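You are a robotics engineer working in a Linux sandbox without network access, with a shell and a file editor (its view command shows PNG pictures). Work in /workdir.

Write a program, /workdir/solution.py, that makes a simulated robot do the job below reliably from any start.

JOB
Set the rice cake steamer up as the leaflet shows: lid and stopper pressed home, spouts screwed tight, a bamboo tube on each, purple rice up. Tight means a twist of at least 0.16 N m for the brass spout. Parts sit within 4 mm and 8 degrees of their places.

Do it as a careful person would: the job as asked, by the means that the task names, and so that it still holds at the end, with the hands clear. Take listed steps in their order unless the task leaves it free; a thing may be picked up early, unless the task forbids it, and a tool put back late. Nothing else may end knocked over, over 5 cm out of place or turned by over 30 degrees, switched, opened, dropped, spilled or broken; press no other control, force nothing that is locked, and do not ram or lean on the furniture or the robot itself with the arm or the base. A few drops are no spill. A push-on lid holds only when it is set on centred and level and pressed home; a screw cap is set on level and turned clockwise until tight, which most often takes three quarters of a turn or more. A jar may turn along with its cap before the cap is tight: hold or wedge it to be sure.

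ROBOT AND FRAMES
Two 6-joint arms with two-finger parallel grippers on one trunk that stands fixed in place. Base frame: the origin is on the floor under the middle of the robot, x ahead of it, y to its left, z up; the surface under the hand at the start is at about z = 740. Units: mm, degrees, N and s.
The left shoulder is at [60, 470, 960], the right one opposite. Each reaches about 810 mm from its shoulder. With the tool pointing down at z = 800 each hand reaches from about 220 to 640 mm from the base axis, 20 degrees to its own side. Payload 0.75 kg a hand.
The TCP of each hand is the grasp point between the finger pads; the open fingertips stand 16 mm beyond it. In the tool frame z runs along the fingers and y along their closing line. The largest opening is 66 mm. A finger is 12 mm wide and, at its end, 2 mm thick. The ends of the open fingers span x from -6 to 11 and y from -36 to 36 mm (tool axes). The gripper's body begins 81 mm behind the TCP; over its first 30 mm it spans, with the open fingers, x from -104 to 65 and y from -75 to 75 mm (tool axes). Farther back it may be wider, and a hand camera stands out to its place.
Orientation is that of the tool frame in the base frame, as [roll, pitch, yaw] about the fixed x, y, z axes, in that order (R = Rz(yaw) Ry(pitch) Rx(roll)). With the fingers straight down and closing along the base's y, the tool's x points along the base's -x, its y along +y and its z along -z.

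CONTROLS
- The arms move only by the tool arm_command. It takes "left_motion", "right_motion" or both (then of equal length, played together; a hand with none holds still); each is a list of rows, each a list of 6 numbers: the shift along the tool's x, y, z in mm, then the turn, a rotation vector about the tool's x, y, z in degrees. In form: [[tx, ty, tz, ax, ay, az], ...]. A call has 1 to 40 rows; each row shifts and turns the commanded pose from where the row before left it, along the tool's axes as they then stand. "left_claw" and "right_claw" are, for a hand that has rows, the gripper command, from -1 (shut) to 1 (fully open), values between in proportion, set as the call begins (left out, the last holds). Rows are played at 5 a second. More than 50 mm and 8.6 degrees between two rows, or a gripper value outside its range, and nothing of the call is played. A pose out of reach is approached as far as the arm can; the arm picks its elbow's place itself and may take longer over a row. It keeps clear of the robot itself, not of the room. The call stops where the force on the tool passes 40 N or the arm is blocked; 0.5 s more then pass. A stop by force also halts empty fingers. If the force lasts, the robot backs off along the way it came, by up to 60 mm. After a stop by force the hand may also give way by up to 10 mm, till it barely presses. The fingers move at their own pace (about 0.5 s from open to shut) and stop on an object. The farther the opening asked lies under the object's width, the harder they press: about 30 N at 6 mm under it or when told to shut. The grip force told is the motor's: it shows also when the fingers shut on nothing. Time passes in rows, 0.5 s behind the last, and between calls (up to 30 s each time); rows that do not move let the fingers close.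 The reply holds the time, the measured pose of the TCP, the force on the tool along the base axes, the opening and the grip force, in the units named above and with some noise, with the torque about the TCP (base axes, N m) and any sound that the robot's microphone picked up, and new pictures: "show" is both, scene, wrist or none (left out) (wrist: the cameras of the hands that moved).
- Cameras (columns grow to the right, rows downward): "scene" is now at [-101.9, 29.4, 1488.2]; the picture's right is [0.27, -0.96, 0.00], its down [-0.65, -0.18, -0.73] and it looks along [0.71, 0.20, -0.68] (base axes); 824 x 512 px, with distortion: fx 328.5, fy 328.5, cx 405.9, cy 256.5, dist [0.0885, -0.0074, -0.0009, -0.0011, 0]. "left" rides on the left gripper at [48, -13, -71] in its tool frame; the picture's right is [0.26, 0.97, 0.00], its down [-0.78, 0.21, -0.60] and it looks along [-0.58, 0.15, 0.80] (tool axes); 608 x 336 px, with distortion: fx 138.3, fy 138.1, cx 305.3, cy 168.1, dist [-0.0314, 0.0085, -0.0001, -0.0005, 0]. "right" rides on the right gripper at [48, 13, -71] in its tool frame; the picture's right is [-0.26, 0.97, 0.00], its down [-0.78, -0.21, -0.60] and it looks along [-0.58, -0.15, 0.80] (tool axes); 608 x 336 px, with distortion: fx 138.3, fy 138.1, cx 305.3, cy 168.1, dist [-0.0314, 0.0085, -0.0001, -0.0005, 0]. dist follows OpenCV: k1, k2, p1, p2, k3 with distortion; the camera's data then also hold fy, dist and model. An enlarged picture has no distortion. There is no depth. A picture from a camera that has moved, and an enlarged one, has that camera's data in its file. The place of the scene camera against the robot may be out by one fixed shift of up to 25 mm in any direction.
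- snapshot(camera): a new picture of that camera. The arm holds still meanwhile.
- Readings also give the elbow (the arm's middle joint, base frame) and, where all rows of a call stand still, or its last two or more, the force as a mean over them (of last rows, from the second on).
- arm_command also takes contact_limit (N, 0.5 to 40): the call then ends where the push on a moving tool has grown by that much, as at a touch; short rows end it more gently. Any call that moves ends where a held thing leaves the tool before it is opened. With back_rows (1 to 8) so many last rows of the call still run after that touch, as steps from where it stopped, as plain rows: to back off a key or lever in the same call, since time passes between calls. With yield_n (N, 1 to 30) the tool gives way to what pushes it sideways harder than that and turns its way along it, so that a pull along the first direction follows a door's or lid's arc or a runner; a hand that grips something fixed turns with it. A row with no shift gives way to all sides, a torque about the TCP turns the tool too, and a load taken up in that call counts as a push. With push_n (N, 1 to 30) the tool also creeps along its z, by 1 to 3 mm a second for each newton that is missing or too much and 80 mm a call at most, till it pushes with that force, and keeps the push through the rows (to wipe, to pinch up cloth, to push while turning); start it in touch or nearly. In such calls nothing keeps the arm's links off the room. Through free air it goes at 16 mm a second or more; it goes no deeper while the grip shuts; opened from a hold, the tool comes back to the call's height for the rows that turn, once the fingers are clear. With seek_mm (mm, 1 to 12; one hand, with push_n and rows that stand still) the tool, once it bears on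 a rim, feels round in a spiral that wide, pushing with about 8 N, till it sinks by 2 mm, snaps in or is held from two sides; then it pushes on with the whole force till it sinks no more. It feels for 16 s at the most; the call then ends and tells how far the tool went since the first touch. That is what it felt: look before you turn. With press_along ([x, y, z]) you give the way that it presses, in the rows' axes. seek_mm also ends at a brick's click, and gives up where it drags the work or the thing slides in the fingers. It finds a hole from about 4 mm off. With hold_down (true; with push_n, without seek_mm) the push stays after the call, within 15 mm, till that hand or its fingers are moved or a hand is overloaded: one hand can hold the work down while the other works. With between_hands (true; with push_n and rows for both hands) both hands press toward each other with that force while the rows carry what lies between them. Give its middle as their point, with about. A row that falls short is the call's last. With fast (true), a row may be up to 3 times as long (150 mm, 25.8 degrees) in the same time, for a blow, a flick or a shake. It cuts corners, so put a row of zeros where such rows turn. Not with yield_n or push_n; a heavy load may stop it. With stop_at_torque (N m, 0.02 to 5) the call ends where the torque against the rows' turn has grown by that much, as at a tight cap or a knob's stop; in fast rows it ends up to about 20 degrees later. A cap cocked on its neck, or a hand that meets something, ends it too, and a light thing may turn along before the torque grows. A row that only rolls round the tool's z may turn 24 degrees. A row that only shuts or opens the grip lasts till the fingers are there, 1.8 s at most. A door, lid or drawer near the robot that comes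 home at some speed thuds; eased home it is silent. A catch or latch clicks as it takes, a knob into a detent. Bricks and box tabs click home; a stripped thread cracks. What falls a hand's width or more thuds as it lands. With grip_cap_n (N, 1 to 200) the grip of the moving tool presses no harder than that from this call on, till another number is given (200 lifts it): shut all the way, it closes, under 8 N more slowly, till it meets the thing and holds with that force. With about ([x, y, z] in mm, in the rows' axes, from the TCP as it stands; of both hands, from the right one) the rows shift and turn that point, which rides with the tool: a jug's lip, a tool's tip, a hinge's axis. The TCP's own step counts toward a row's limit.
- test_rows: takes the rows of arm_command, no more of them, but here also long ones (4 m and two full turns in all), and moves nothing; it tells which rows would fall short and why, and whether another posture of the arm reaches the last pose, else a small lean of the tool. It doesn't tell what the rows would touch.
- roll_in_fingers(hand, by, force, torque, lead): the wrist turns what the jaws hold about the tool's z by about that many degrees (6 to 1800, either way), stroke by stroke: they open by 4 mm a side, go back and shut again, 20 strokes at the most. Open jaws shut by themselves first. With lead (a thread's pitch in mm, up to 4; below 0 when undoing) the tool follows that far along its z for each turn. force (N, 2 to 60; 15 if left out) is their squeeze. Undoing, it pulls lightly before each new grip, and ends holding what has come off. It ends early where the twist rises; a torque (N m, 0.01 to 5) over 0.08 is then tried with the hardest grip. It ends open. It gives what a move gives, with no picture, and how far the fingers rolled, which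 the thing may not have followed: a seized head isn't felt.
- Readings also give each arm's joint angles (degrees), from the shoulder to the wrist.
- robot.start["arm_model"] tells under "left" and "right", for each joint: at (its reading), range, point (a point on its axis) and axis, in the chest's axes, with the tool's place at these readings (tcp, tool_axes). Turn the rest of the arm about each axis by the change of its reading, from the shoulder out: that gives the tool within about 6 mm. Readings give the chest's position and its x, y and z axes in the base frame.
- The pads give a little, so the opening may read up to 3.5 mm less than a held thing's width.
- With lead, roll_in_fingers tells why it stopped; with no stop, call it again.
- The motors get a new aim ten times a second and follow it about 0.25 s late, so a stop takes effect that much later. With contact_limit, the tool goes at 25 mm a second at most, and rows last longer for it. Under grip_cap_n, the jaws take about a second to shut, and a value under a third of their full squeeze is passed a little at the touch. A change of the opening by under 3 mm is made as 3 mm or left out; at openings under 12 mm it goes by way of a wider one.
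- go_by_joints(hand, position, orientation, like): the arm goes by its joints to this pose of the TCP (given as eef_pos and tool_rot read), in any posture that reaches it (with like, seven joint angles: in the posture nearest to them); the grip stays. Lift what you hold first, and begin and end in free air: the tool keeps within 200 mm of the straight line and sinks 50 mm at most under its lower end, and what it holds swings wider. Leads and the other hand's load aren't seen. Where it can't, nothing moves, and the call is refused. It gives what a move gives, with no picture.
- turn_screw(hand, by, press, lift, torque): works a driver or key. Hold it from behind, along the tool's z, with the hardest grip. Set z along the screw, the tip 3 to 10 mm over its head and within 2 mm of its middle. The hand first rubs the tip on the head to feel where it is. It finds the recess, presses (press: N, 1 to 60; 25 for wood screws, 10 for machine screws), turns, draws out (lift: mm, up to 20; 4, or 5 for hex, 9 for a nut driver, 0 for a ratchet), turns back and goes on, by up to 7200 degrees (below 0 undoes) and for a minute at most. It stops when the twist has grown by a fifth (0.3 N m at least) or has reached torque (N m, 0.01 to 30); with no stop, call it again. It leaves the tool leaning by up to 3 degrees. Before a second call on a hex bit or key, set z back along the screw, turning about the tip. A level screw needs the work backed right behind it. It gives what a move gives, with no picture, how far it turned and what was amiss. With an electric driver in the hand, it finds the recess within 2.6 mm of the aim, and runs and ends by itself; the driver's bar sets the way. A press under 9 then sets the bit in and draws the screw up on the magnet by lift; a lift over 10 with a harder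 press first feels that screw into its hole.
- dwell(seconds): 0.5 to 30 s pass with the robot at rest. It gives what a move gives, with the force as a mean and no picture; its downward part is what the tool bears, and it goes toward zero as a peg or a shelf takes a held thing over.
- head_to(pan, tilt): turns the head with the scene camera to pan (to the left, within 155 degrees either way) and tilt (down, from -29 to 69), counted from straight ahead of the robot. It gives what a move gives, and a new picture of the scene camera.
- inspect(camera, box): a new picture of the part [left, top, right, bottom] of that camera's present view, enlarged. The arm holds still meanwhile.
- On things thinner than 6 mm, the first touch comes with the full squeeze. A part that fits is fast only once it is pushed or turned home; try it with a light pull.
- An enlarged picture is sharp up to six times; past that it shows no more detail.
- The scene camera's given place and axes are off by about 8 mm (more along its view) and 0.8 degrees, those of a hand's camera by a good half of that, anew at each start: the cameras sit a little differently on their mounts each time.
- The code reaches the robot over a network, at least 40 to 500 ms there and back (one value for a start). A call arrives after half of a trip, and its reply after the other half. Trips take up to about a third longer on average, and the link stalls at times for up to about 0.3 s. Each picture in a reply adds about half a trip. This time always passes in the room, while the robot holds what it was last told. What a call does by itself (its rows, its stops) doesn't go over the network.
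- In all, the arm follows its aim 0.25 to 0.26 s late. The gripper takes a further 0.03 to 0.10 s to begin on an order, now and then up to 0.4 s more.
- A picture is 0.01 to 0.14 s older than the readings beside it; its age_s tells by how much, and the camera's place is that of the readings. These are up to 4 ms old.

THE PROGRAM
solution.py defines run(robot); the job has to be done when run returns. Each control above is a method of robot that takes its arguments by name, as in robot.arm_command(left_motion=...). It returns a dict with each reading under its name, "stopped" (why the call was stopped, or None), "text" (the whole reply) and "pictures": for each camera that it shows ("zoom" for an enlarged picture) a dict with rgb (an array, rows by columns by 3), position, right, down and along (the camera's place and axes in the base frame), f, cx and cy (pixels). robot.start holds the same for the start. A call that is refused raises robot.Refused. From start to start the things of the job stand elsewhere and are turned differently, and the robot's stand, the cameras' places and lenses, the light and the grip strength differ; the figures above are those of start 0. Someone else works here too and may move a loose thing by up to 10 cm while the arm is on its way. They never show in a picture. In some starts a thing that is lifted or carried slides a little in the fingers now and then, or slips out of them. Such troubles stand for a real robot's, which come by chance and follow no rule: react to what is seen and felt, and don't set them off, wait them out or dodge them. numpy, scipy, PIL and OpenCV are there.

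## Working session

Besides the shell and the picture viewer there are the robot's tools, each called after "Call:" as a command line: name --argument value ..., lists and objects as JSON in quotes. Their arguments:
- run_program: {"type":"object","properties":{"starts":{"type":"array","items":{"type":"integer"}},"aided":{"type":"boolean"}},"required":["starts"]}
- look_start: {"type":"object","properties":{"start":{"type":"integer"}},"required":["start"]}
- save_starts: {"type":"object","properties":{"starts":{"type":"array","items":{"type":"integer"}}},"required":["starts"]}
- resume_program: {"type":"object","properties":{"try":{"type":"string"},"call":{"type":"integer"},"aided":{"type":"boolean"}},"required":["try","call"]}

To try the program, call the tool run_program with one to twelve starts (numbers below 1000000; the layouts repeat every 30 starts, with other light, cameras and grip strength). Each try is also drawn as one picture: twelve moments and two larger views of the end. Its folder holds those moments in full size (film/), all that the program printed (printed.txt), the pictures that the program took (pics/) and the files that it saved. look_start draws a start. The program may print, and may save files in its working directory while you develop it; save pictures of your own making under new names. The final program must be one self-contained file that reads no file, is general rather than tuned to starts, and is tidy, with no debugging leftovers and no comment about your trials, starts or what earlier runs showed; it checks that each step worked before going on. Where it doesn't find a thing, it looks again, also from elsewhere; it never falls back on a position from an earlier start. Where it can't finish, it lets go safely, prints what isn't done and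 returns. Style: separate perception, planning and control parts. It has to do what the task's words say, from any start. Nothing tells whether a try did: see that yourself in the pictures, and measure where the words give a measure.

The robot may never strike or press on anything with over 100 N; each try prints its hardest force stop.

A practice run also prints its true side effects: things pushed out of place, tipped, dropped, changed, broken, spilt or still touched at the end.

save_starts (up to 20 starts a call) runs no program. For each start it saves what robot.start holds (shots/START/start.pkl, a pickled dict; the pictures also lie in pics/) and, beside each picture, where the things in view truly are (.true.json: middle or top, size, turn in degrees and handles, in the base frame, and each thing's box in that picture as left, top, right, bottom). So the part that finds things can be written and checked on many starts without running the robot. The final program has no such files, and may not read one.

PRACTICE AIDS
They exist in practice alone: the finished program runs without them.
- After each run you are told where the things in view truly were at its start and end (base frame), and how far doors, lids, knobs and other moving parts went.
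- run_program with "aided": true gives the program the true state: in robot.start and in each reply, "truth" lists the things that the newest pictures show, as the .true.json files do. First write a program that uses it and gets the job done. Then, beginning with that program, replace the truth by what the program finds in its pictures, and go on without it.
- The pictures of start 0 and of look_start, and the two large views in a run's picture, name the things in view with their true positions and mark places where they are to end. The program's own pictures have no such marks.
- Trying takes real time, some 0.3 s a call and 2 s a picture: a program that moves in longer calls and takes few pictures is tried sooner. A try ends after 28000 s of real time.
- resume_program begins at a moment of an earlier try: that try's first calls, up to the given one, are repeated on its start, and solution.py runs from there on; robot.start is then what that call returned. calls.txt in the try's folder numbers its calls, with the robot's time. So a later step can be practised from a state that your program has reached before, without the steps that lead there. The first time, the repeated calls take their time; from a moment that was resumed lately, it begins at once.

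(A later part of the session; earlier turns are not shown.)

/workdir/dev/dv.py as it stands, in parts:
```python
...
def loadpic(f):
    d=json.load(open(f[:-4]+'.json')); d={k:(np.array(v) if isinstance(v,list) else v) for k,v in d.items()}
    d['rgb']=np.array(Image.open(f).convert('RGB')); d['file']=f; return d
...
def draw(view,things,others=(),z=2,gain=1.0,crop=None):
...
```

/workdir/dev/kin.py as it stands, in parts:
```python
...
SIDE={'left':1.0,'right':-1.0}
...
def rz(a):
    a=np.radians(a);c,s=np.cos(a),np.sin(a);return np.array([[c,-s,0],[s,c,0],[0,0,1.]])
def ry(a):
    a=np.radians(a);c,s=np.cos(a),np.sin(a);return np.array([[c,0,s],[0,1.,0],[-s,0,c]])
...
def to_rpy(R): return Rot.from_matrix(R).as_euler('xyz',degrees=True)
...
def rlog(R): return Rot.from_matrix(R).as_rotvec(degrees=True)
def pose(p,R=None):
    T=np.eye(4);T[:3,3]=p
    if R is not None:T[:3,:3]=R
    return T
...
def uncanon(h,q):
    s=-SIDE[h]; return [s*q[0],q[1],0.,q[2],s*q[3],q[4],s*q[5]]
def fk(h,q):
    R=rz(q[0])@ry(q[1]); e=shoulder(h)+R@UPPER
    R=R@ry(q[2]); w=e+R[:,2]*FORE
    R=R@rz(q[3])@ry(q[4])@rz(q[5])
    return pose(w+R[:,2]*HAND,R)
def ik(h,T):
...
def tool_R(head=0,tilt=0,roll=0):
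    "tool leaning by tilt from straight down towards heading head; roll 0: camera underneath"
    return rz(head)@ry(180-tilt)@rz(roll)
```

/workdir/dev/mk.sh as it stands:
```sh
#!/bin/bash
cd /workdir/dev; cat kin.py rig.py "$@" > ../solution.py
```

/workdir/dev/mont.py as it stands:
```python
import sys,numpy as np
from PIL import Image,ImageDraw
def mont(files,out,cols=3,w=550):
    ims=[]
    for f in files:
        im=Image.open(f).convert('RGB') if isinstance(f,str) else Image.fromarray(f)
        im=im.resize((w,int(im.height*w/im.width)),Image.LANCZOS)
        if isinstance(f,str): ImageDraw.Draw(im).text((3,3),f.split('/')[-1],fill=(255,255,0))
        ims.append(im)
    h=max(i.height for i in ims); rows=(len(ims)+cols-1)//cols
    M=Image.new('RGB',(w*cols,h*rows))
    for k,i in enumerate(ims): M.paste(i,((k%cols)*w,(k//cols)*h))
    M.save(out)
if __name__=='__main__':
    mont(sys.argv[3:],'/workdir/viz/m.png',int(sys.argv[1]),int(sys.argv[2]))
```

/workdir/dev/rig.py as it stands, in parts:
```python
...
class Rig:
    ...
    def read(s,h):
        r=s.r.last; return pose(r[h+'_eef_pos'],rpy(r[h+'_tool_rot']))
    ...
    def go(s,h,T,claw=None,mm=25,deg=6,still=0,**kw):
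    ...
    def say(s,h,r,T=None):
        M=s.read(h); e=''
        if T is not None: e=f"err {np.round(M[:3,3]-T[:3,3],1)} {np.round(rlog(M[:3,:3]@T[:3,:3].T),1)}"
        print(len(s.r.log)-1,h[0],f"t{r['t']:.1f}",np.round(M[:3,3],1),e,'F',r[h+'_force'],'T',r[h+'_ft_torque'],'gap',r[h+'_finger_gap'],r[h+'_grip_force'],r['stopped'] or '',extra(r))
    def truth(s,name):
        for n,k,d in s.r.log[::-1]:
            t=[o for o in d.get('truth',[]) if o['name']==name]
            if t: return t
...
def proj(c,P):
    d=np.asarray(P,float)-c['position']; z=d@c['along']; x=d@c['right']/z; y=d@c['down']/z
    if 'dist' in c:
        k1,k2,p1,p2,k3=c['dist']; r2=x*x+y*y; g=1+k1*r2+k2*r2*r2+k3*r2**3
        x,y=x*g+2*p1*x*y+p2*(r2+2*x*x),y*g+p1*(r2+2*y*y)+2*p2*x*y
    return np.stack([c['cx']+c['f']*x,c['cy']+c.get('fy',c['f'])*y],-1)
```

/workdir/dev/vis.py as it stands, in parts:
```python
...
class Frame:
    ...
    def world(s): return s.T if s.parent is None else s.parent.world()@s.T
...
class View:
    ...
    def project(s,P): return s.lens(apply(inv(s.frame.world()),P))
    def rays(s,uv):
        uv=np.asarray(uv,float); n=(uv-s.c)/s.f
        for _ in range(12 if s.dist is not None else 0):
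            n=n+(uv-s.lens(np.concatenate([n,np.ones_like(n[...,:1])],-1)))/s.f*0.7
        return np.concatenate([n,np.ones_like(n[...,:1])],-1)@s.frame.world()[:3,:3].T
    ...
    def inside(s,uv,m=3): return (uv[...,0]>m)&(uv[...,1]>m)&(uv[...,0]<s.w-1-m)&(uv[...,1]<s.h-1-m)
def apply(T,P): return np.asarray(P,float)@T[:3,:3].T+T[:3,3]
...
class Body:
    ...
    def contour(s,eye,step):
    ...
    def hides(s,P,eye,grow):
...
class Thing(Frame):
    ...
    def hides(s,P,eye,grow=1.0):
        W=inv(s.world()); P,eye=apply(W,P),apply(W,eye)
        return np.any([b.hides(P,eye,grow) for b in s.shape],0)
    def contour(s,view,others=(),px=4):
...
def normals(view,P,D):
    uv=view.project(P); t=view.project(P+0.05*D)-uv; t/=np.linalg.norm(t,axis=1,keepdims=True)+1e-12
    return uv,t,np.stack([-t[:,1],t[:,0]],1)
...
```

View /workdir/viz/m.png

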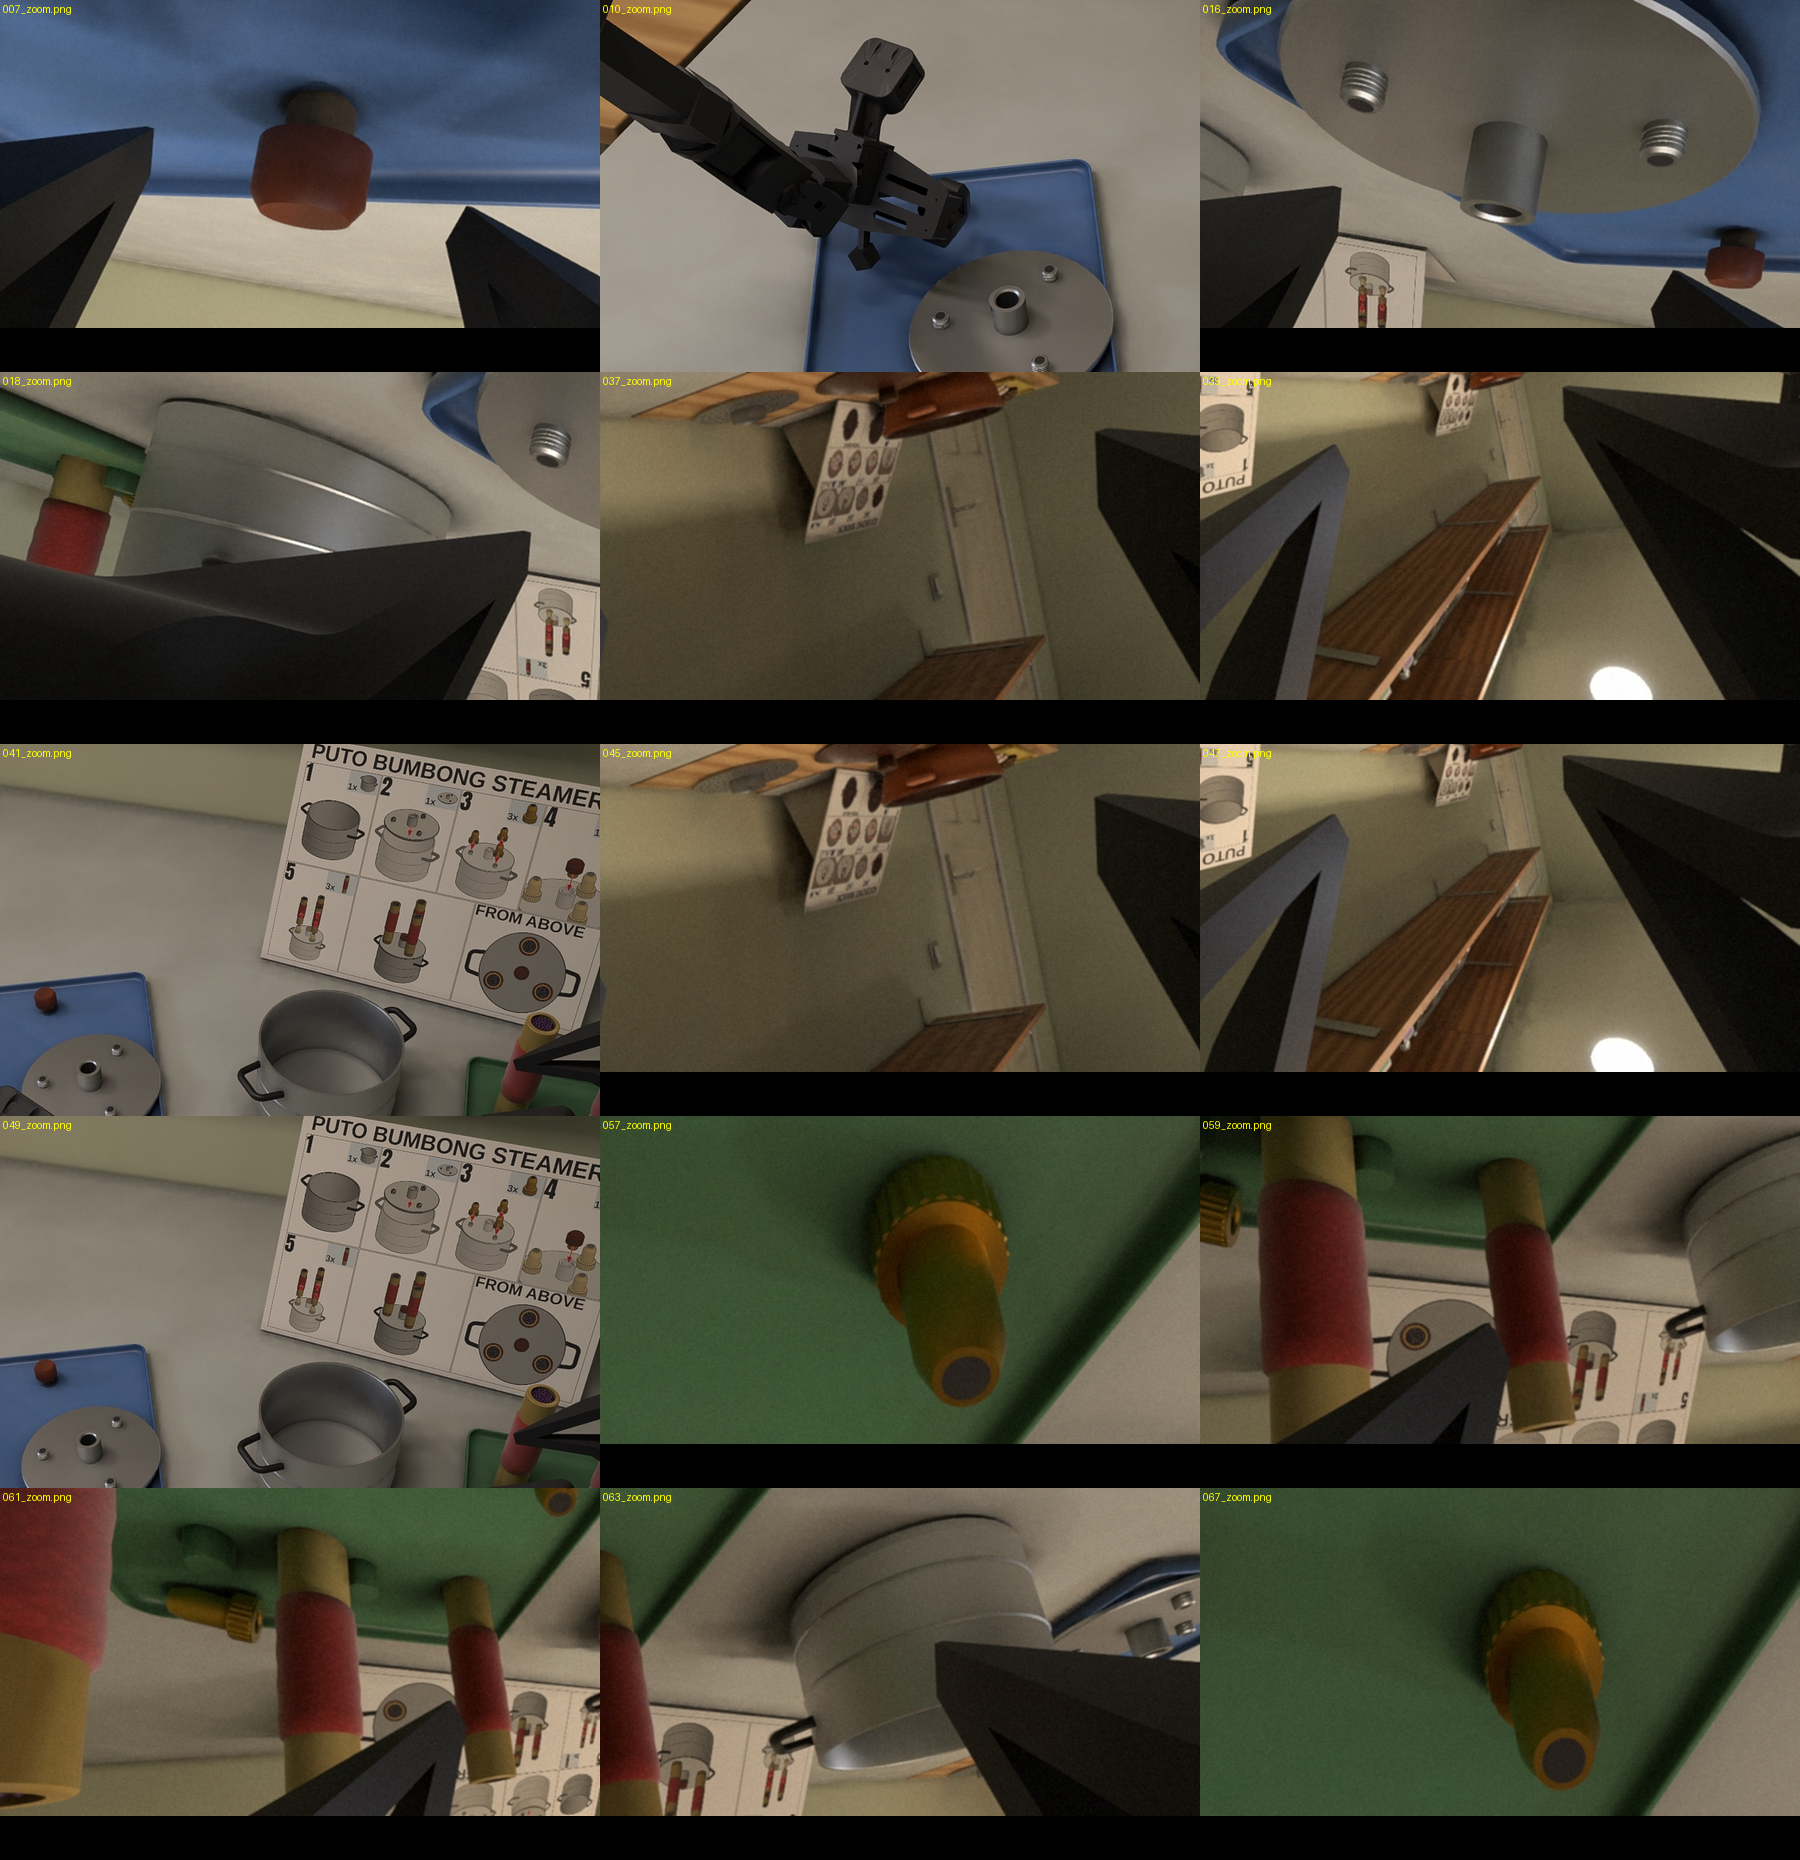

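```bash
cd /workdir/dev && cat >> dv.py <<'EOF'
def resp(view,P,D):
    uv,t,n=normals(view,P,D); g=0
    for k in (-1.5,0,1.5):
        xy=(uv[:,None]+k*t[:,None]+np.array([-.5,.5])[None,:,None]*n[:,None]).astype(np.float32)
        g=g+cv2.remap(view.img,xy[...,0],xy[...,1],cv2.INTER_CUBIC,borderMode=cv2.BORDER_REPLICATE)/3
    m=np.linalg.norm(g[:,1]-g[:,0],axis=1); return m/(m+0.15)
def ringmap(pairs,rs,zs,at=[(0,0)]):
    "edge response of a circle (r,z), over the part not hidden by the model"
    M=np.zeros((len(zs),len(rs))); a=np.linspace(0,2*np.pi,90,endpoint=False); c,s=np.cos(a),np.sin(a)
    for i,z in enumerate(zs):
        for j,r in enumerate(rs):
            acc=[]
            for v,t in pairs:
                W=t.world(); eye=v.frame.world()[:3,3]
                P=np.vstack([apply(W,np.stack([r*c+o[0],r*s+o[1],z+0*a],1)) for o in at]); D=np.tile(np.stack([-s,c,0*a],1)@W[:3,:3].T,(len(at),1))
                ok=v.inside(v.project(P))&~t.hides(P+(eye-P)/np.linalg.norm(eye-P,axis=1,keepdims=True)*2.5,eye,-0.5)
                if ok.any(): acc.append(resp(v,P[ok],D[ok]))
            M[i,j]=np.concatenate(acc).mean() if acc else 0
    return M
def tune(make,dims,pairs,rounds=3,fixed=(),steps=(-.8,-.4,-.2,0,.2,.4,.8)):
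    def score(d):
        sh=make(**d); S=0
        for v,t in pairs:
            t.shape=sh; P,D=t.contour(v); S+=resp(v,P,D).mean()
        return S/len(pairs)
    for it in range(rounds):
        for k in dims:
            if k in fixed: continue
            sc=[score({**dims,k:dims[k]+s}) for s in steps]; dims[k]=round(dims[k]+steps[int(np.argmax(sc))],2)
        score(dims)
        for v,t in pairs: fit([(v,t)],[t],scales=(2,1.2,.8,.8))
        print(round(score(dims),3),dims)
    return dims
def shift_search(view,thing,reach=40,others=()):
    P,D=thing.contour(view,others); uv,t,n=normals(view,P,D)
    img=cv2.GaussianBlur(view.img,(0,0),1.2); gx=cv2.Sobel(img,-1,1,0)/8; gy=cv2.Sobel(img,-1,0,1)/8
    r=np.arange(-reach,reach+1,2); S=np.zeros((len(r),len(r)))
    for p,nn in list(zip(uv,n))[::max(1,len(uv)//150)]:
        x=np.clip(np.round(p[0]+r).astype(int),0,view.w-1); y=np.clip(np.round(p[1]+r).astype(int),0,view.h-1)
        m=np.linalg.norm(gx[np.ix_(y,x)]*nn[0]+gy[np.ix_(y,x)]*nn[1],axis=2); S+=m/(m+0.06)
    i,j=np.unravel_index(S.argmax(),S.shape); c=uv.mean(0); e=view.frame.world()[:3,3]
    a,b=view.rays(c),view.rays(c+[r[j],r[i]]); z=(P.mean(0)-e)@view.frame.world()[:3,2]
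    thing.T[:3,3]+=(b-a)*z
EOF
cat > a1.py <<'EOF'
for f in ('kin','vis','dv'): exec(open(f'/workdir/dev/{f}.py').read())
def lid_shape(zt=14,rs=55,zs=25,rn=13,rb=9.5,th=2.5,R=81,H=40,rh=3.8,rt=6.5,rb2=8,zb2=38.5):
    return [Body([(73,0),(73,zt-th),(R,zt-th),(R,zt),(rn,zt),(rn,H)],[(R,zt),(R,zt-th),(rn,zt),(rn,H),(rb,H)])]+[Body([(rt,zt),(rt,zs-2),(rt-1.5,zs)],[(rh,zs),(rt,zt)],at=rs*rz(90+a)[:2,0]) for a in (0,120,240)]
R='/workdir/runs/003_start0/pics/'
ims=[];pairs=[]
for f in [R+x for x in ['009_zoom','021_zoom','029_zoom','025_zoom','037_zoom','040_zoom','044_zoom','018_left','022_left','026_left']]+['/workdir/runs/005_start0/pics/016_zoom']:
    v=View(loadpic(f+'.png'))
    t=Thing(lid_shape(),pose([459,338,745],rz(16)),sigma=[10,10,10,4,4,4])
    shift_search(v,t); s=fit([(v,t)],[t]); pairs.append((v,t))
d=tune(lid_shape,dict(zt=14,rs=55,zs=25,rn=13,rb=9.5,th=2.5,R=81,H=40,rh=3.8,rt=6.5),pairs,5,fixed=('R','H'))
for v,t in pairs:
    print(fit([(v,t)],[t],scales=(1,)),t.T[:3,3],rlog(t.T[:3,:3]@rz(-16)))
mont([draw(v,[t],crop=10) for v,t in [pairs[i] for i in (0,1,2,10)]],'/workdir/viz/m.png',2,800)
EOF
time python3 a1.py
```

```text
0.571 {'zt': 14, 'rs': 55.2, 'zs': 24.8, 'rn': 13.2, 'rb': 9.1, 'th': 2.5, 'R': 81, 'H': 40, 'rh': 3.6, 'rt': 6.5}
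0.573 {'zt': 14, 'rs': 55.2, 'zs': 24.6, 'rn': 13.4, 'rb': 9.1, 'th': 2.5, 'R': 81, 'H': 40, 'rh': 3.6, 'rt': 6.5}
0.573 {'zt': 14, 'rs': 55.2, 'zs': 24.6, 'rn': 13.4, 'rb': 9.1, 'th': 2.5, 'R': 81, 'H': 40, 'rh': 3.6, 'rt': 6.5}
0.572 {'zt': 14, 'rs': 55.2, 'zs': 24.6, 'rn': 13.4, 'rb': 9.1, 'th': 2.5, 'R': 81, 'H': 40, 'rh': 3.6, 'rt': 6.5}
0.572 {'zt': 14, 'rs': 55.2, 'zs': 24.6, 'rn': 13.4, 'rb': 9.1, 'th': 2.5, 'R': 81, 'H': 40, 'rh': 3.6, 'rt': 6.5}
[0.63] [446.58 337.13 745.25] [-1.28  0.57  0.64]
[0.72] [455.48 335.63 741.69] [-2.04  0.63  2.34]
[0.74] [455.2  331.64 741.68] [-1.93 -0.1   2.42]
[0.65] [460.16 335.26 741.52] [-1.62  0.46  2.38]
[0.65] [455.87 335.43 741.9 ] [-3.22  1.17  1.67]
[0.64] [455.75 337.5  742.43] [-2.31  1.29  2.23]
[0.88] [455.36 335.07 742.83] [-3.95  1.99  0.82]
[0.79] [455.79 335.66 739.6 ] [-2.03  0.72  2.35]
[0.73] [460.05 335.26 741.68] [-1.81  0.26  2.07]
[0.78] [455.54 331.65 741.93] [-2.13 -0.06  2.53]
[0.5] [457.75 338.95 740.31] [-2.28  1.56  1.34]
real	0m15.631s
user	0m14.931s
sys	0m0.876s
```

View /workdir/viz/m.png

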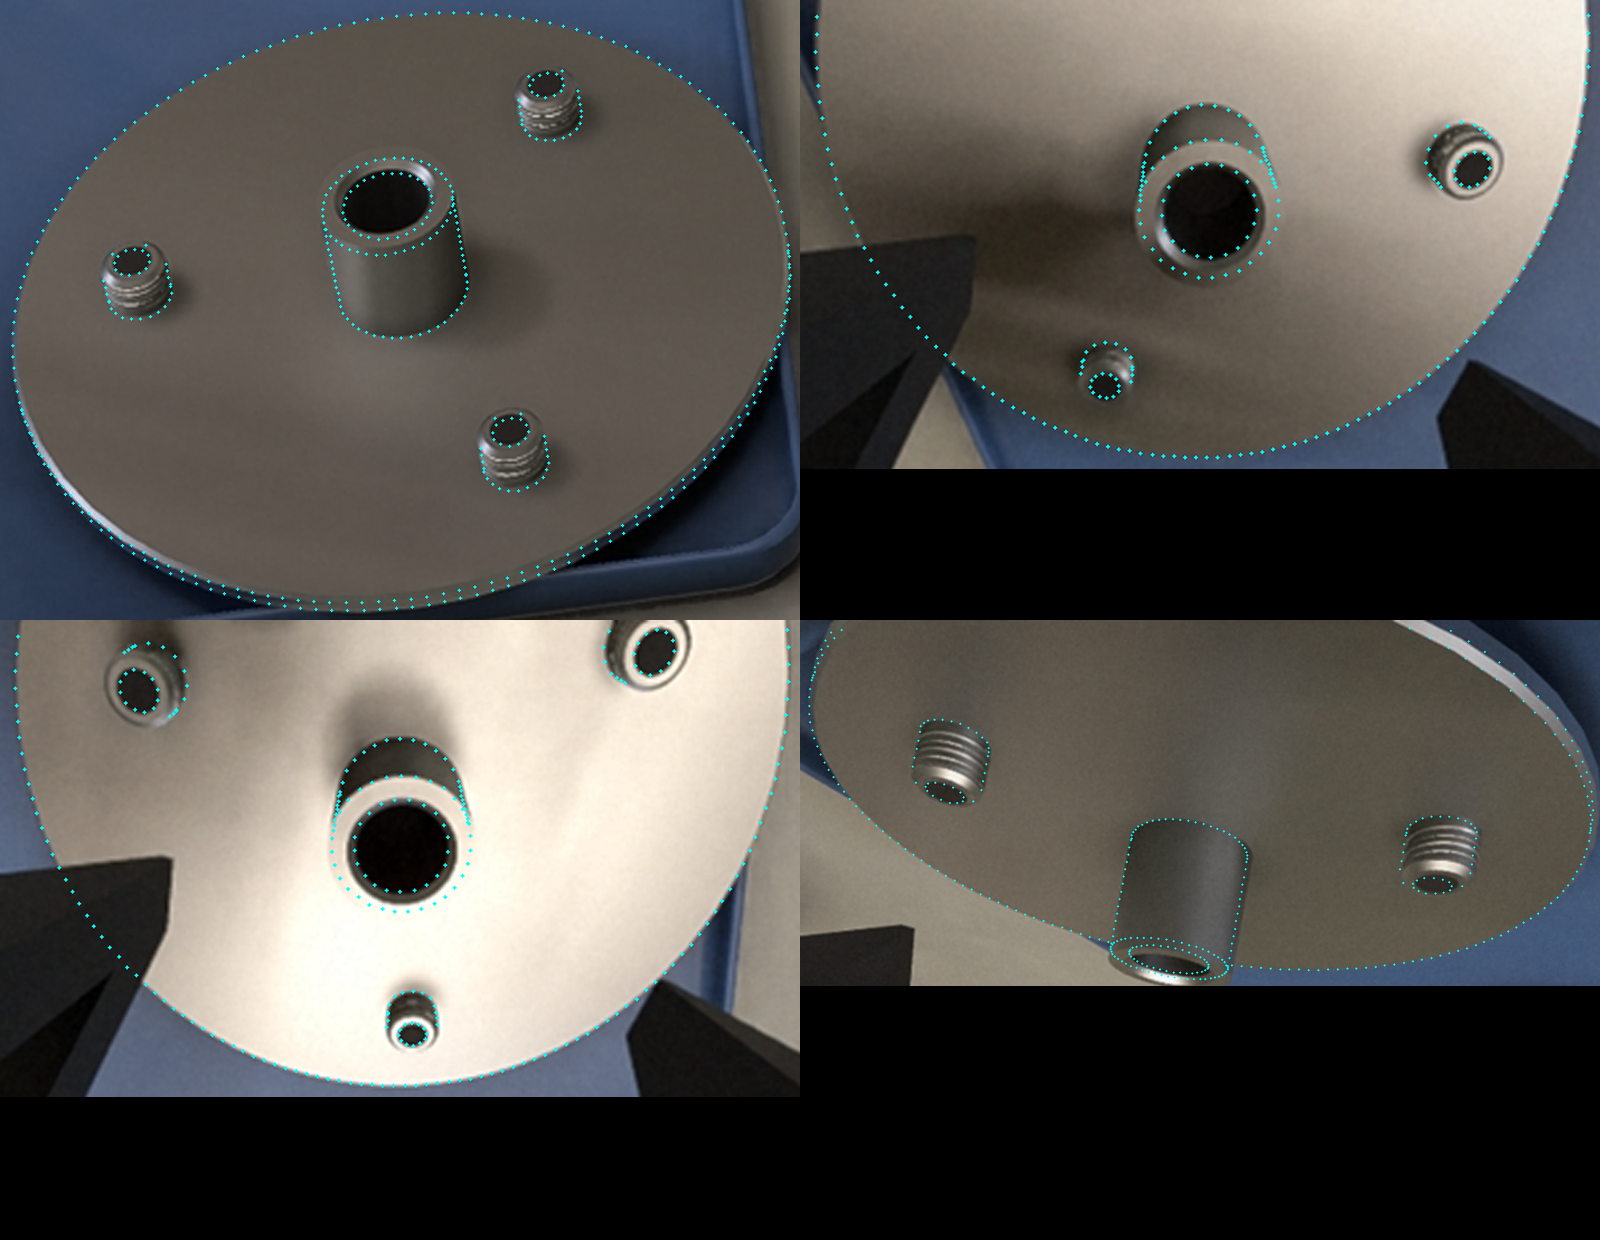

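```bash
cd /workdir/dev && cat > a1.py <<'EOF'
for f in ('kin','vis','dv'): exec(open(f'/workdir/dev/{f}.py').read())
def lid_shape(zt,rs,zs,rn,rb,th,R,H,rh,rt,rb2,zb2):
    return [Body([(73,0),(73,zt-th),(R,zt-th),(R,zt),(rn,zt),(rn,H)],[(R,zt),(R,zt-th),(rn,zt),(rn,H),(rb,H),(rb2,zb2)])]+[Body([(rt,zt),(rt,zs-2),(rt-1.5,zs)],[(rh,zs),(rt,zt)],at=rs*rz(90+a)[:2,0]) for a in (0,120,240)]
R='/workdir/runs/003_start0/pics/';R5='/workdir/runs/005_start0/pics/'
def study(make,d,files,T,fixed,sig=[10,10,10,4,4,4],show=4,reach=40):
    pairs=[]
    for k,f in enumerate(files):
        v=View(loadpic(f+'.png'))
        t=Thing(make(**d),T[k] if isinstance(T,list) else T,sigma=sig)
        shift_search(v,t,reach); s=fit([(v,t)],[t]); pairs.append((v,t))
    d=tune(make,d,pairs,4,fixed=fixed)
    for v,t in pairs: print(fit([(v,t)],[t],scales=(1,)),t.T[:3,3],t.T[:3,2])
    return [draw(v,[t],crop=20,z=3,gain=1.4) for v,t in pairs[:show]]
if __name__=='__main__' and len(sys.argv)==1:
    ims=study(lid_shape,dict(zt=12,rs=55,zs=22.6,rn=13.2,rb=10,th=2.5,R=81,H=40,rh=3.6,rt=6.7,rb2=8.5,zb2=38),[R5+'016_zoom']+[R+x for x in ['009_zoom','021_zoom','029_zoom','025_zoom','037_zoom','040_zoom','044_zoom']],pose([459,338,745],rz(16)),('R','zt'),show=1)
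    def boiler(R,H,ri,r1,z1,z2,rb,zb):
        return [Body([(rb,0),(R,zb),(R,H)],[(R,H),(ri,H),(rb,0),(r1,z1),(r1,z2)])]
    ims+=study(boiler,dict(R=77,H=105,ri=74,r1=78,z1=30,z2=64,rb=74,zb=3),[R+'005_zoom',R5+'063_zoom','/workdir/runs/002_start0/pics/003_zoom',R5+'041_zoom'],pose([518,73,740]),('H',),show=2,sig=[10,10,10,2,2,1])
    def cork(R,H,rt,zc,z0,r0,rp,rq,z1):
        return [Body([(rq,0),(rp,z0),(r0,z0),(R,z1),(R,zc),(rt,H)],[(rt,H),(R,zc),(r0,z0),(rq,0)])]
    ims+=study(cork,dict(R=14,H=29,rt=11,zc=25,z0=12,r0=13,rp=9,rq=8,z1=13.5),[R5+'007_zoom',R+'010_zoom',R5+'016_zoom'],pose([571,446,744]),('R',),show=1,sig=[10,10,10,2,2,1],reach=60)
    def spout(R,zn,r,zt,rt,H,rh,zm,rm):
        return [Body([(R,0),(R,zn),(r,zn),(r,zt),(rm,zm),(rt,H)],[(R,0),(R,zn),(r,zn),(rt,H),(rh,H)])]
    def lying(c,yaw):
        Rm=rz(yaw)@ry(102); return pose(np.array(c)-20*Rm[:,2],Rm)
    S0=pose([425,-135,744])
    ims+=study(spout,dict(R=15,zn=12,r=10,zt=30,rt=7,H=40,rh=5,zm=35,rm=9),[R5+'057_zoom',R+'011_zoom',R5+'067_zoom',R+'011_zoom',R5+'061_zoom'],[S0,lying([449,-240,757],178),S0,S0,lying([604,-282,757],-92)],('R',),show=2,sig=[10,10,10,2,2,1],reach=70)
    def tube(R,H,ri,r,z0,z1):
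        return [Body([(r,0),(r,z0),(R,z0+1),(R,z1-1),(r,z1),(r,H)],[(r,0),(R,z0),(r,z1),(r,H),(ri,H)])]
    ims+=study(tube,dict(R=18,H=150,ri=12,r=16.5,z0=40,z1=115),[R+'007_zoom',R5+'061_zoom',R+'006_zoom',R+'008_zoom',R5+'059_zoom'],[pose([452,-292,744]),pose([541,-229,744]),pose([550,-135,744]),pose([541,-229,744]),pose([550,-135,744])],('H',),show=2,sig=[10,10,10,2,2,1])
    H=max(i.shape[0]/i.shape[1] for i in ims)
    def sq(i):
        s=max(i.shape[:2]); o=np.zeros((s,s,3),np.uint8); o[:i.shape[0],:i.shape[1]]=i; return o
    mont([sq(i) for i in ims],'/workdir/viz/m.png',4,480)
EOF
time python3 a1.py | awk '/^0\./{l=$0;next}{if(l)print l;l="";print}'
```

```text
0.571 {'zt': 12, 'rs': 55.4, 'zs': 22.4, 'rn': 14.0, 'rb': 8.8, 'th': 2.5, 'R': 81, 'H': 39.8, 'rh': 3.8, 'rt': 6.5, 'rb2': 5.3, 'zb2': 34.8}
[0.62] [458.63 339.3  742.08] [0.03 0.04 1.  ]
[0.64] [446.9  337.39 746.9 ] [0.01 0.02 1.  ]
[0.76] [455.72 335.78 743.58] [0.01 0.04 1.  ]
[0.8] [455.12 331.89 743.44] [-0.    0.03  1.  ]
[0.7] [460.26 335.1  743.44] [0.01 0.03 1.  ]
[0.72] [455.74 335.21 743.97] [0.02 0.05 1.  ]
[0.64] [455.93 337.59 744.15] [0.02 0.04 1.  ]
[0.88] [455.3  335.23 744.91] [0.03 0.07 1.  ]
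0.446 {'R': 76.8, 'H': 105, 'ri': 74.4, 'r1': 77.8, 'z1': 29.8, 'z2': 63.0, 'rb': 75.0, 'zb': 3.0}
[0.65] [493.83  71.67 757.61] [0.   0.01 1.  ]
[0.49] [508.57  76.13 749.63] [-0.02  0.01  1.  ]
[0.62] [493.81  71.72 757.75] [0.   0.01 1.  ]
[0.64] [492.64  72.04 758.3 ] [0.01 0.   1.  ]
0.565 {'R': 14, 'H': 29.2, 'rt': 11.0, 'zc': 25.2, 'z0': 11.8, 'r0': 13.6, 'rp': 9.2, 'rq': 8.0, 'z1': 14.3}
[0.64] [568.3  448.94 742.07] [0.02 0.02 1.  ]
[0.7] [564.8  449.5  739.43] [-0.  0.  1.]
[0.72] [569.66 450.96 735.79] [0.04 0.02 1.  ]
0.59 {'R': 15, 'zn': 12, 'r': 10.6, 'zt': 32.0, 'rt': 7.6, 'H': 39.8, 'rh': 5.6, 'zm': 35.6, 'rm': 9}
[0.69] [ 420.81 -126.39  748.6 ] [-0.02  0.01  1.  ]
[0.81] [ 461.45 -241.78  763.35] [-0.98  0.02 -0.21]
[0.71] [ 424.95 -121.94  751.56] [-0.03  0.    1.  ]
[0.81] [ 416.89 -136.11  746.29] [0.01 0.   1.  ]
[0.78] [ 601.7  -254.63  771.2 ] [-0.04 -0.98 -0.19]
0.548 {'R': 18.4, 'H': 150, 'ri': 12, 'r': 16.5, 'z0': 41.8, 'z1': 117.4}
[0.71] [ 443.62 -293.19  748.79] [0.   0.01 1.  ]
[0.46] [ 543.28 -220.3   748.3 ] [-0.07 -0.    1.  ]
[0.75] [ 542.47 -135.65  746.14] [0. 0. 1.]
[0.73] [ 532.84 -230.19  747.61] [0.   0.01 1.  ]
[0.69] [ 545.04 -126.34  753.61] [-0.01  0.01  1.  ]
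real	0m22.249s
user	0m21.809s
sys	0m0.655s
```

View /workdir/viz/m.png

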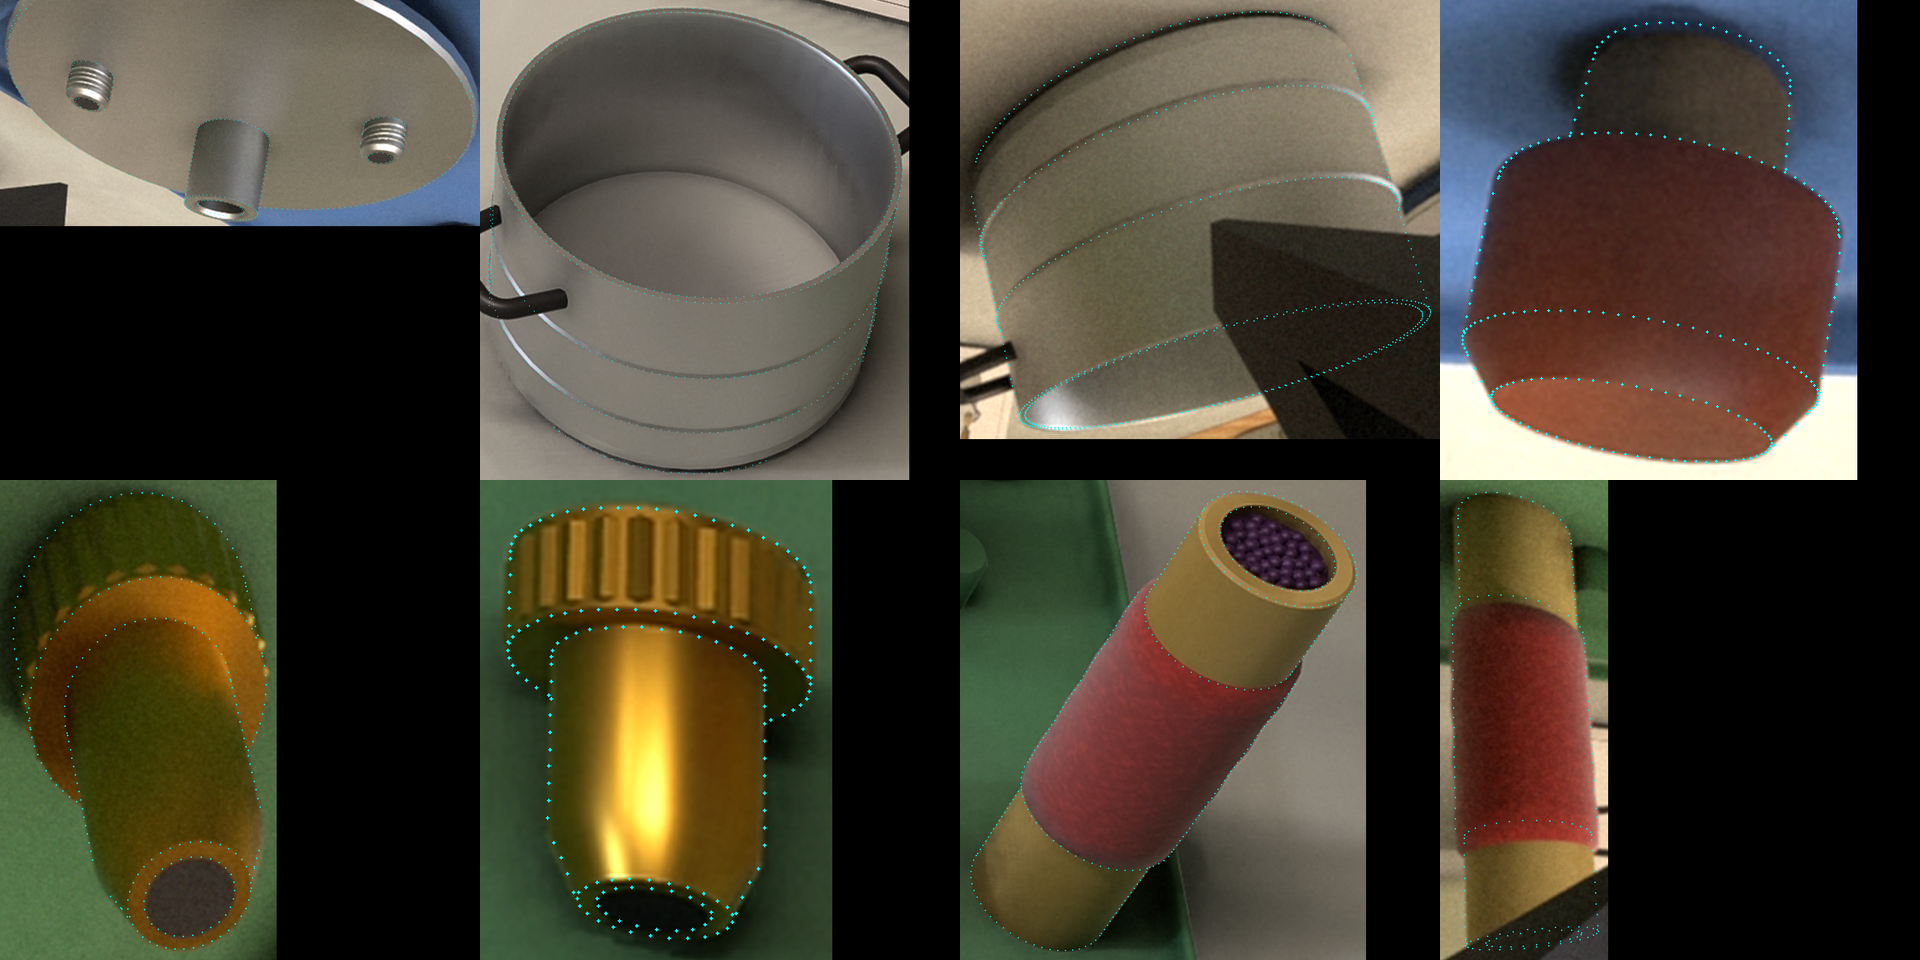

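```bash
cd /workdir/dev && cat >> rig.py <<'EOF'
def jgo(g,h,q):
    T=fk(h,q)
    r=g.r.go_by_joints(hand=h,position=[float(x) for x in T[:3,3]],orientation=[float(x) for x in to_rpy(T[:3,:3])],like=[float(x) for x in uncanon(h,q)])
    g.cmd[h]=T; g.say(h,r,T); return r
def jto(g,h,T):
    q=min(ik(h,T),key=lambda q:np.abs(q-g.q(h)).max()); return jgo(g,h,q)
def look(g,cam,P,rad,c=None):
    c=c or g.r.snapshot(camera=cam)['pictures'][cam]
    u,v=proj(c,P); s=c['f']*rad/((np.array(P)-c['position'])@c['along'])
    H,W=c['rgb'].shape[:2]; s=max(s,H/12)
    if not(0<u<W and 0<v<H and (np.array(P)-c['position'])@c['along']>0): return
    b=[max(0,u-s*W/H),max(0,v-s),min(W,u+s*W/H),min(H,v+s)]
    return g.r.inspect(camera=cam,box=[float(x) for x in b])
EOF
cat > e3.py <<'EOF'
HP=np.array([[x,y,z] for x in(-104,65) for y in(-75,75) for z in(-81,-130)]+[[0,40,16],[0,-40,16]],float)
def run(robot):
    g=Rig(robot); r=g.r; rng=np.random.default_rng(int(robot.start['left_eef_pos'][0]*10))
    park={'left':pose([330,520,1060],tool_R(head=10)),'right':pose([330,-520,1060],tool_R(head=-10))}
    for h in SIDE: jto(g,h,park[h])
    c=r.head_to(pan=0,tilt=50)['pictures']['scene']
    tr=r.last['truth']
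    for o in tr:
        if o['name'] in('steamer boiler','green tray','blue tray'): look(g,'scene',o['centre'],170 if 'tray' in o['name'] else 100,c)
    bo=np.array(g.truth('steamer boiler')[0]['centre'])
    for h in SIDE:
        for claw in (1,0,-0.7):
            g.go(h,g.cmd[h],claw=claw,still=5); r.snapshot(camera=h); r.inspect(camera=h,box=[204,100,404,210])
        g.go(h,g.cmd[h],claw=1,still=3)
        n=0
        while n<16:
            p=bo+[rng.uniform(-130,60),SIDE[h]*rng.uniform(0,330),0]; p[2]=rng.uniform(890,990) if h=='left' else rng.uniform(925,1010)
            T=pose(p,tool_R(head=rng.uniform(-180,180),tilt=rng.choice([0,0,20,40,60]),roll=rng.uniform(-180,180)))
            P=HP@T[:3,:3].T+p
            if P[:,2].min()<(875 if h=='left' and P[:,1].min()>bo[1]-120 else 915) or P[:,0].max()>bo[0]+130: continue
            cam=T[:3,:3]@np.array([-.58,0,.8])
            if cam[2]>-0.35: continue
            qs=[q for q in ik(h,T) if q[4]>20 and q[2]>35 and abs(q[3])<120]
            if not qs: continue
            q=qs[0]; q0=g.q(h); ok=True
            for t in np.linspace(0,1,20):
                M=fk(h,q0+t*(q-q0)); P=HP@M[:3,:3].T+M[:3,3]
                if P[:,2].min()<(870 if h=='left' and P[:,1].min()>bo[1]-120 else 912) or P[:,0].max()>bo[0]+150: ok=False
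            if not ok: continue
            try: jgo(g,h,q)
            except robot.Refused as e: print('refused',e); continue
            r.snapshot(camera=h); n+=1
        jto(g,h,pose(g.cmd[h][:3,3]*[.9,1,0]+[0,0,1030],g.cmd[h][:3,:3])) if ik(h,pose(g.cmd[h][:3,3]*[.9,1,0]+[0,0,1030],g.cmd[h][:3,:3])) else 0
        try: jto(g,h,park[h])
        except robot.Refused as e:
            print('refused',e); jto(g,h,pose([330,SIDE[h]*250,1060],tool_R())); jto(g,h,park[h])
EOF
./mk.sh e3.py
```

```text
(no output)
```

Call:
run_program --starts '[2,3,6,9]' --aided true

```text
start 2: the simulator could not run this start; take another

start 3: the simulator could not run this start; take another

start 6: the program ran to its end; ended at 131 s after 94 calls; force stops 0; side effects: none; picture: runs/006_start6/film.png
truly, at the start (base frame, mm): steamer boiler middle [422.0, 35.0, 792.0], turned 18.0 degrees; bamboo tube middle [447.0, -172.0, 819.0], turned 93.0 degrees; bamboo tube middle [454.0, -340.0, 819.0], turned 167.0 degrees; bamboo tube middle [344.0, -259.0, 819.0], turned 82.0 degrees; steamer lid middle [408.0, 298.0, 764.0], turned -178.0 degrees; cork stopper middle [520.0, 359.0, 758.0], turned -112.0 degrees; brass spout middle [322.0, -178.0, 764.0], turned 93.0 degrees; brass spout middle [401.0, -326.0, 757.0], turned 46.0 degrees; brass spout middle [505.0, -304.0, 757.0], turned -35.0 degrees; green tray middle [390.0, -245.0, 751.0], turned -87.0 degrees; blue tray middle [403.0, 325.0, 747.0], turned -83.0 degrees; leaflet middle [699.0, -16.0, 873.0], turned -88.0 degrees
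truly, at the end (base frame, mm): steamer boiler middle [422.0, 35.0, 792.0], turned 18.0 degrees; bamboo tube middle [447.0, -172.0, 819.0], turned 93.0 degrees; bamboo tube middle [454.0, -340.0, 819.0], turned 167.0 degrees; bamboo tube middle [344.0, -259.0, 819.0], turned 82.0 degrees; steamer lid middle [408.0, 298.0, 764.0], turned -178.0 degrees; cork stopper middle [520.0, 359.0, 758.0], turned -112.0 degrees; brass spout middle [322.0, -178.0, 764.0], turned 93.0 degrees; brass spout middle [401.0, -326.0, 757.0], turned 46.0 degrees; brass spout middle [505.0, -304.0, 757.0], turned -35.0 degrees; blue tray middle [403.0, 325.0, 747.0], turned -83.0 degrees; green tray middle [390.0, -245.0, 751.0], turned -87.0 degrees
 T [-0.01, 0.02, -0.03] gap 10.1 0.1  
60 r t77.4 [ 330.1 -519.9 1055.4] err [ 0.1  0.1 -4.6] [0.1 1.1 0. ] F [0.5, -0.2, -1.2] T [-0.04, -0.03, -0.02] gap 66.1 0.2  
61 r t80.3 [398.9 -73.7 994.7] err [-1.7 -3.9 -8.2] [-1.1  0.8  0.2] F [-1.6, -2.8, -1.0] T [-0.07, 0.03, -0.04] gap 66.1 0.0  
63 r t85.4 [365.7 -61.5 977.3] err [  1.3  -0.9 -21. ] [-2.1  1.5 -0.3] F [2.0, 2.5, 1.4] T [0.0, 0.04, 0.0] gap 66.1 0.0  
65 r t90.1 [ 315.7 -129.3  933.2] err [ -0.6   0.5 -16.1] [-1.6  1.1  0.3] F [2.0, 2.8, -0.7] T [0.08, -0.07, 0.02] gap 66.1 0.0  
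67 r t92.0 [ 310.5 -103.   984. ] err [ 0.  -2.3 -6. ] [-0.6  0.4  0.3] F [-2.0, -2.7, -1.5] T [0.06, -0.04, -0.01] gap 66.1 0.1  
69 r t96.2 [ 331.1 -184.5  967.8] err [ -0.9   1.2 -13.4] [-1.5  1.4 -0.3] F [1.9, 3.0, 0.7] T [-0.08, 0.06, -0.01] gap 66.1 0.0  
71 r t98.2 [ 420.2 -233.   935.4] err [-4.6 -1.1 -5.5] [-0.7  1.   0.3] F [-2.5, -2.3, -0.2] T [-0.05, 0.06, -0.01] gap 66.1 0.2  
73 r t101.0 [ 358.9 -204.   973. ] err [ -0.1  -0.9 -12. ] [-1.5  1.2  0.4] F [2.5, 0.5, 0.2] T [-0.05, 0.06, 0.06] gap 66.1 0.0  
75 r t103.8 [321.1  -7.3 977. ] err [-0.1 -1.8 -7.6] [-0.5  0.7 -0.3] F [-2.3, -5.0, -1.5] T [0.09, -0.01, -0.05] gap 66.1 0.1  
77 r t106.3 [ 340.3 -276.   934.1] err [ -1.5   0.7 -10. ] [-1.1  1.5 -0.2] F [2.9, 1.3, -0.7] T [-0.04, 0.1, 0.01] gap 66.1 0.1  
79 r t107.9 [ 301.9 -198.4  989.1] err [-0.8 -2.8 -7.2] [-0.7  0.5 -0.4] F [-1.3, -2.0, -1.0] T [0.06, -0.06, 0.02] gap 66.1 0.1  
81 r t110.2 [ 340.1 -256.   979.5] err [ -0.1   0.9 -10.7] [-1.3  1.6  0.4] F [2.1, 1.4, -0.2] T [-0.06, 0.09, 0.02] gap 66.1 0.1  
83 r t113.4 [ 407.1 -283.   972.6] err [-0.1  1.6 -9.2] [-0.2  1.4  0.6] F [2.4, 1.3, -0.7] T [0.04, 0.0, 0.05] gap 66.1 0.1  
85 r t116.7 [ 454.6 -252.2  988. ] err [-1.3 -1.5 -6.3] [-0.1  0.9 -0.5] F [-3.1, -2.3, -1.4] T [0.06, -0.06, 0.01] gap 66.1 0.1  
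87 r t121.7 [357.7 -64.3 938.7] err [-1.5 -3.2 -6.7] [-0.8  0.6  0. ] F [-2.9, -2.8, -0.3] T [-0.03, 0.07, -0.04] gap 66.1 0.0  
89 r t123.4 [ 405.5 -236.9  964.6] err [ -0.5   1.9 -14.8] [-1.2  1.9  0.7] F [3.4, 2.5, 0.9] T [-0.08, 0.04, 0.01] gap 66.1 0.0  
91 r t127.1 [ 448.6 -175.7  965.4] err [-1.8 -2.4 -7. ] [-0.8  0.8 -0.4] F [-1.1, -0.9, -0.2] T [-0.05, 0.06, 0.0] gap 66.1 0.1  
93 r t128.5 [ 408.7 -171.5 1011.7] err [  3.3   1.8 -18.3] [-1.4  1.2  0.1] F [3.0, 1.6, 1.5] T [0.03, -0.01, 0.04] gap 66.1 0.2  
94 r t130.5 [ 331.9 -518.8 1053.6] err [ 1.9  1.2 -6.4] [0.1 1.7 0.4] F [2.1, -0.5, 1.3] T [0.05, 0.08, 0.0] gap 66.1 0.1

start 9: the simulator could not run this start; take another
```

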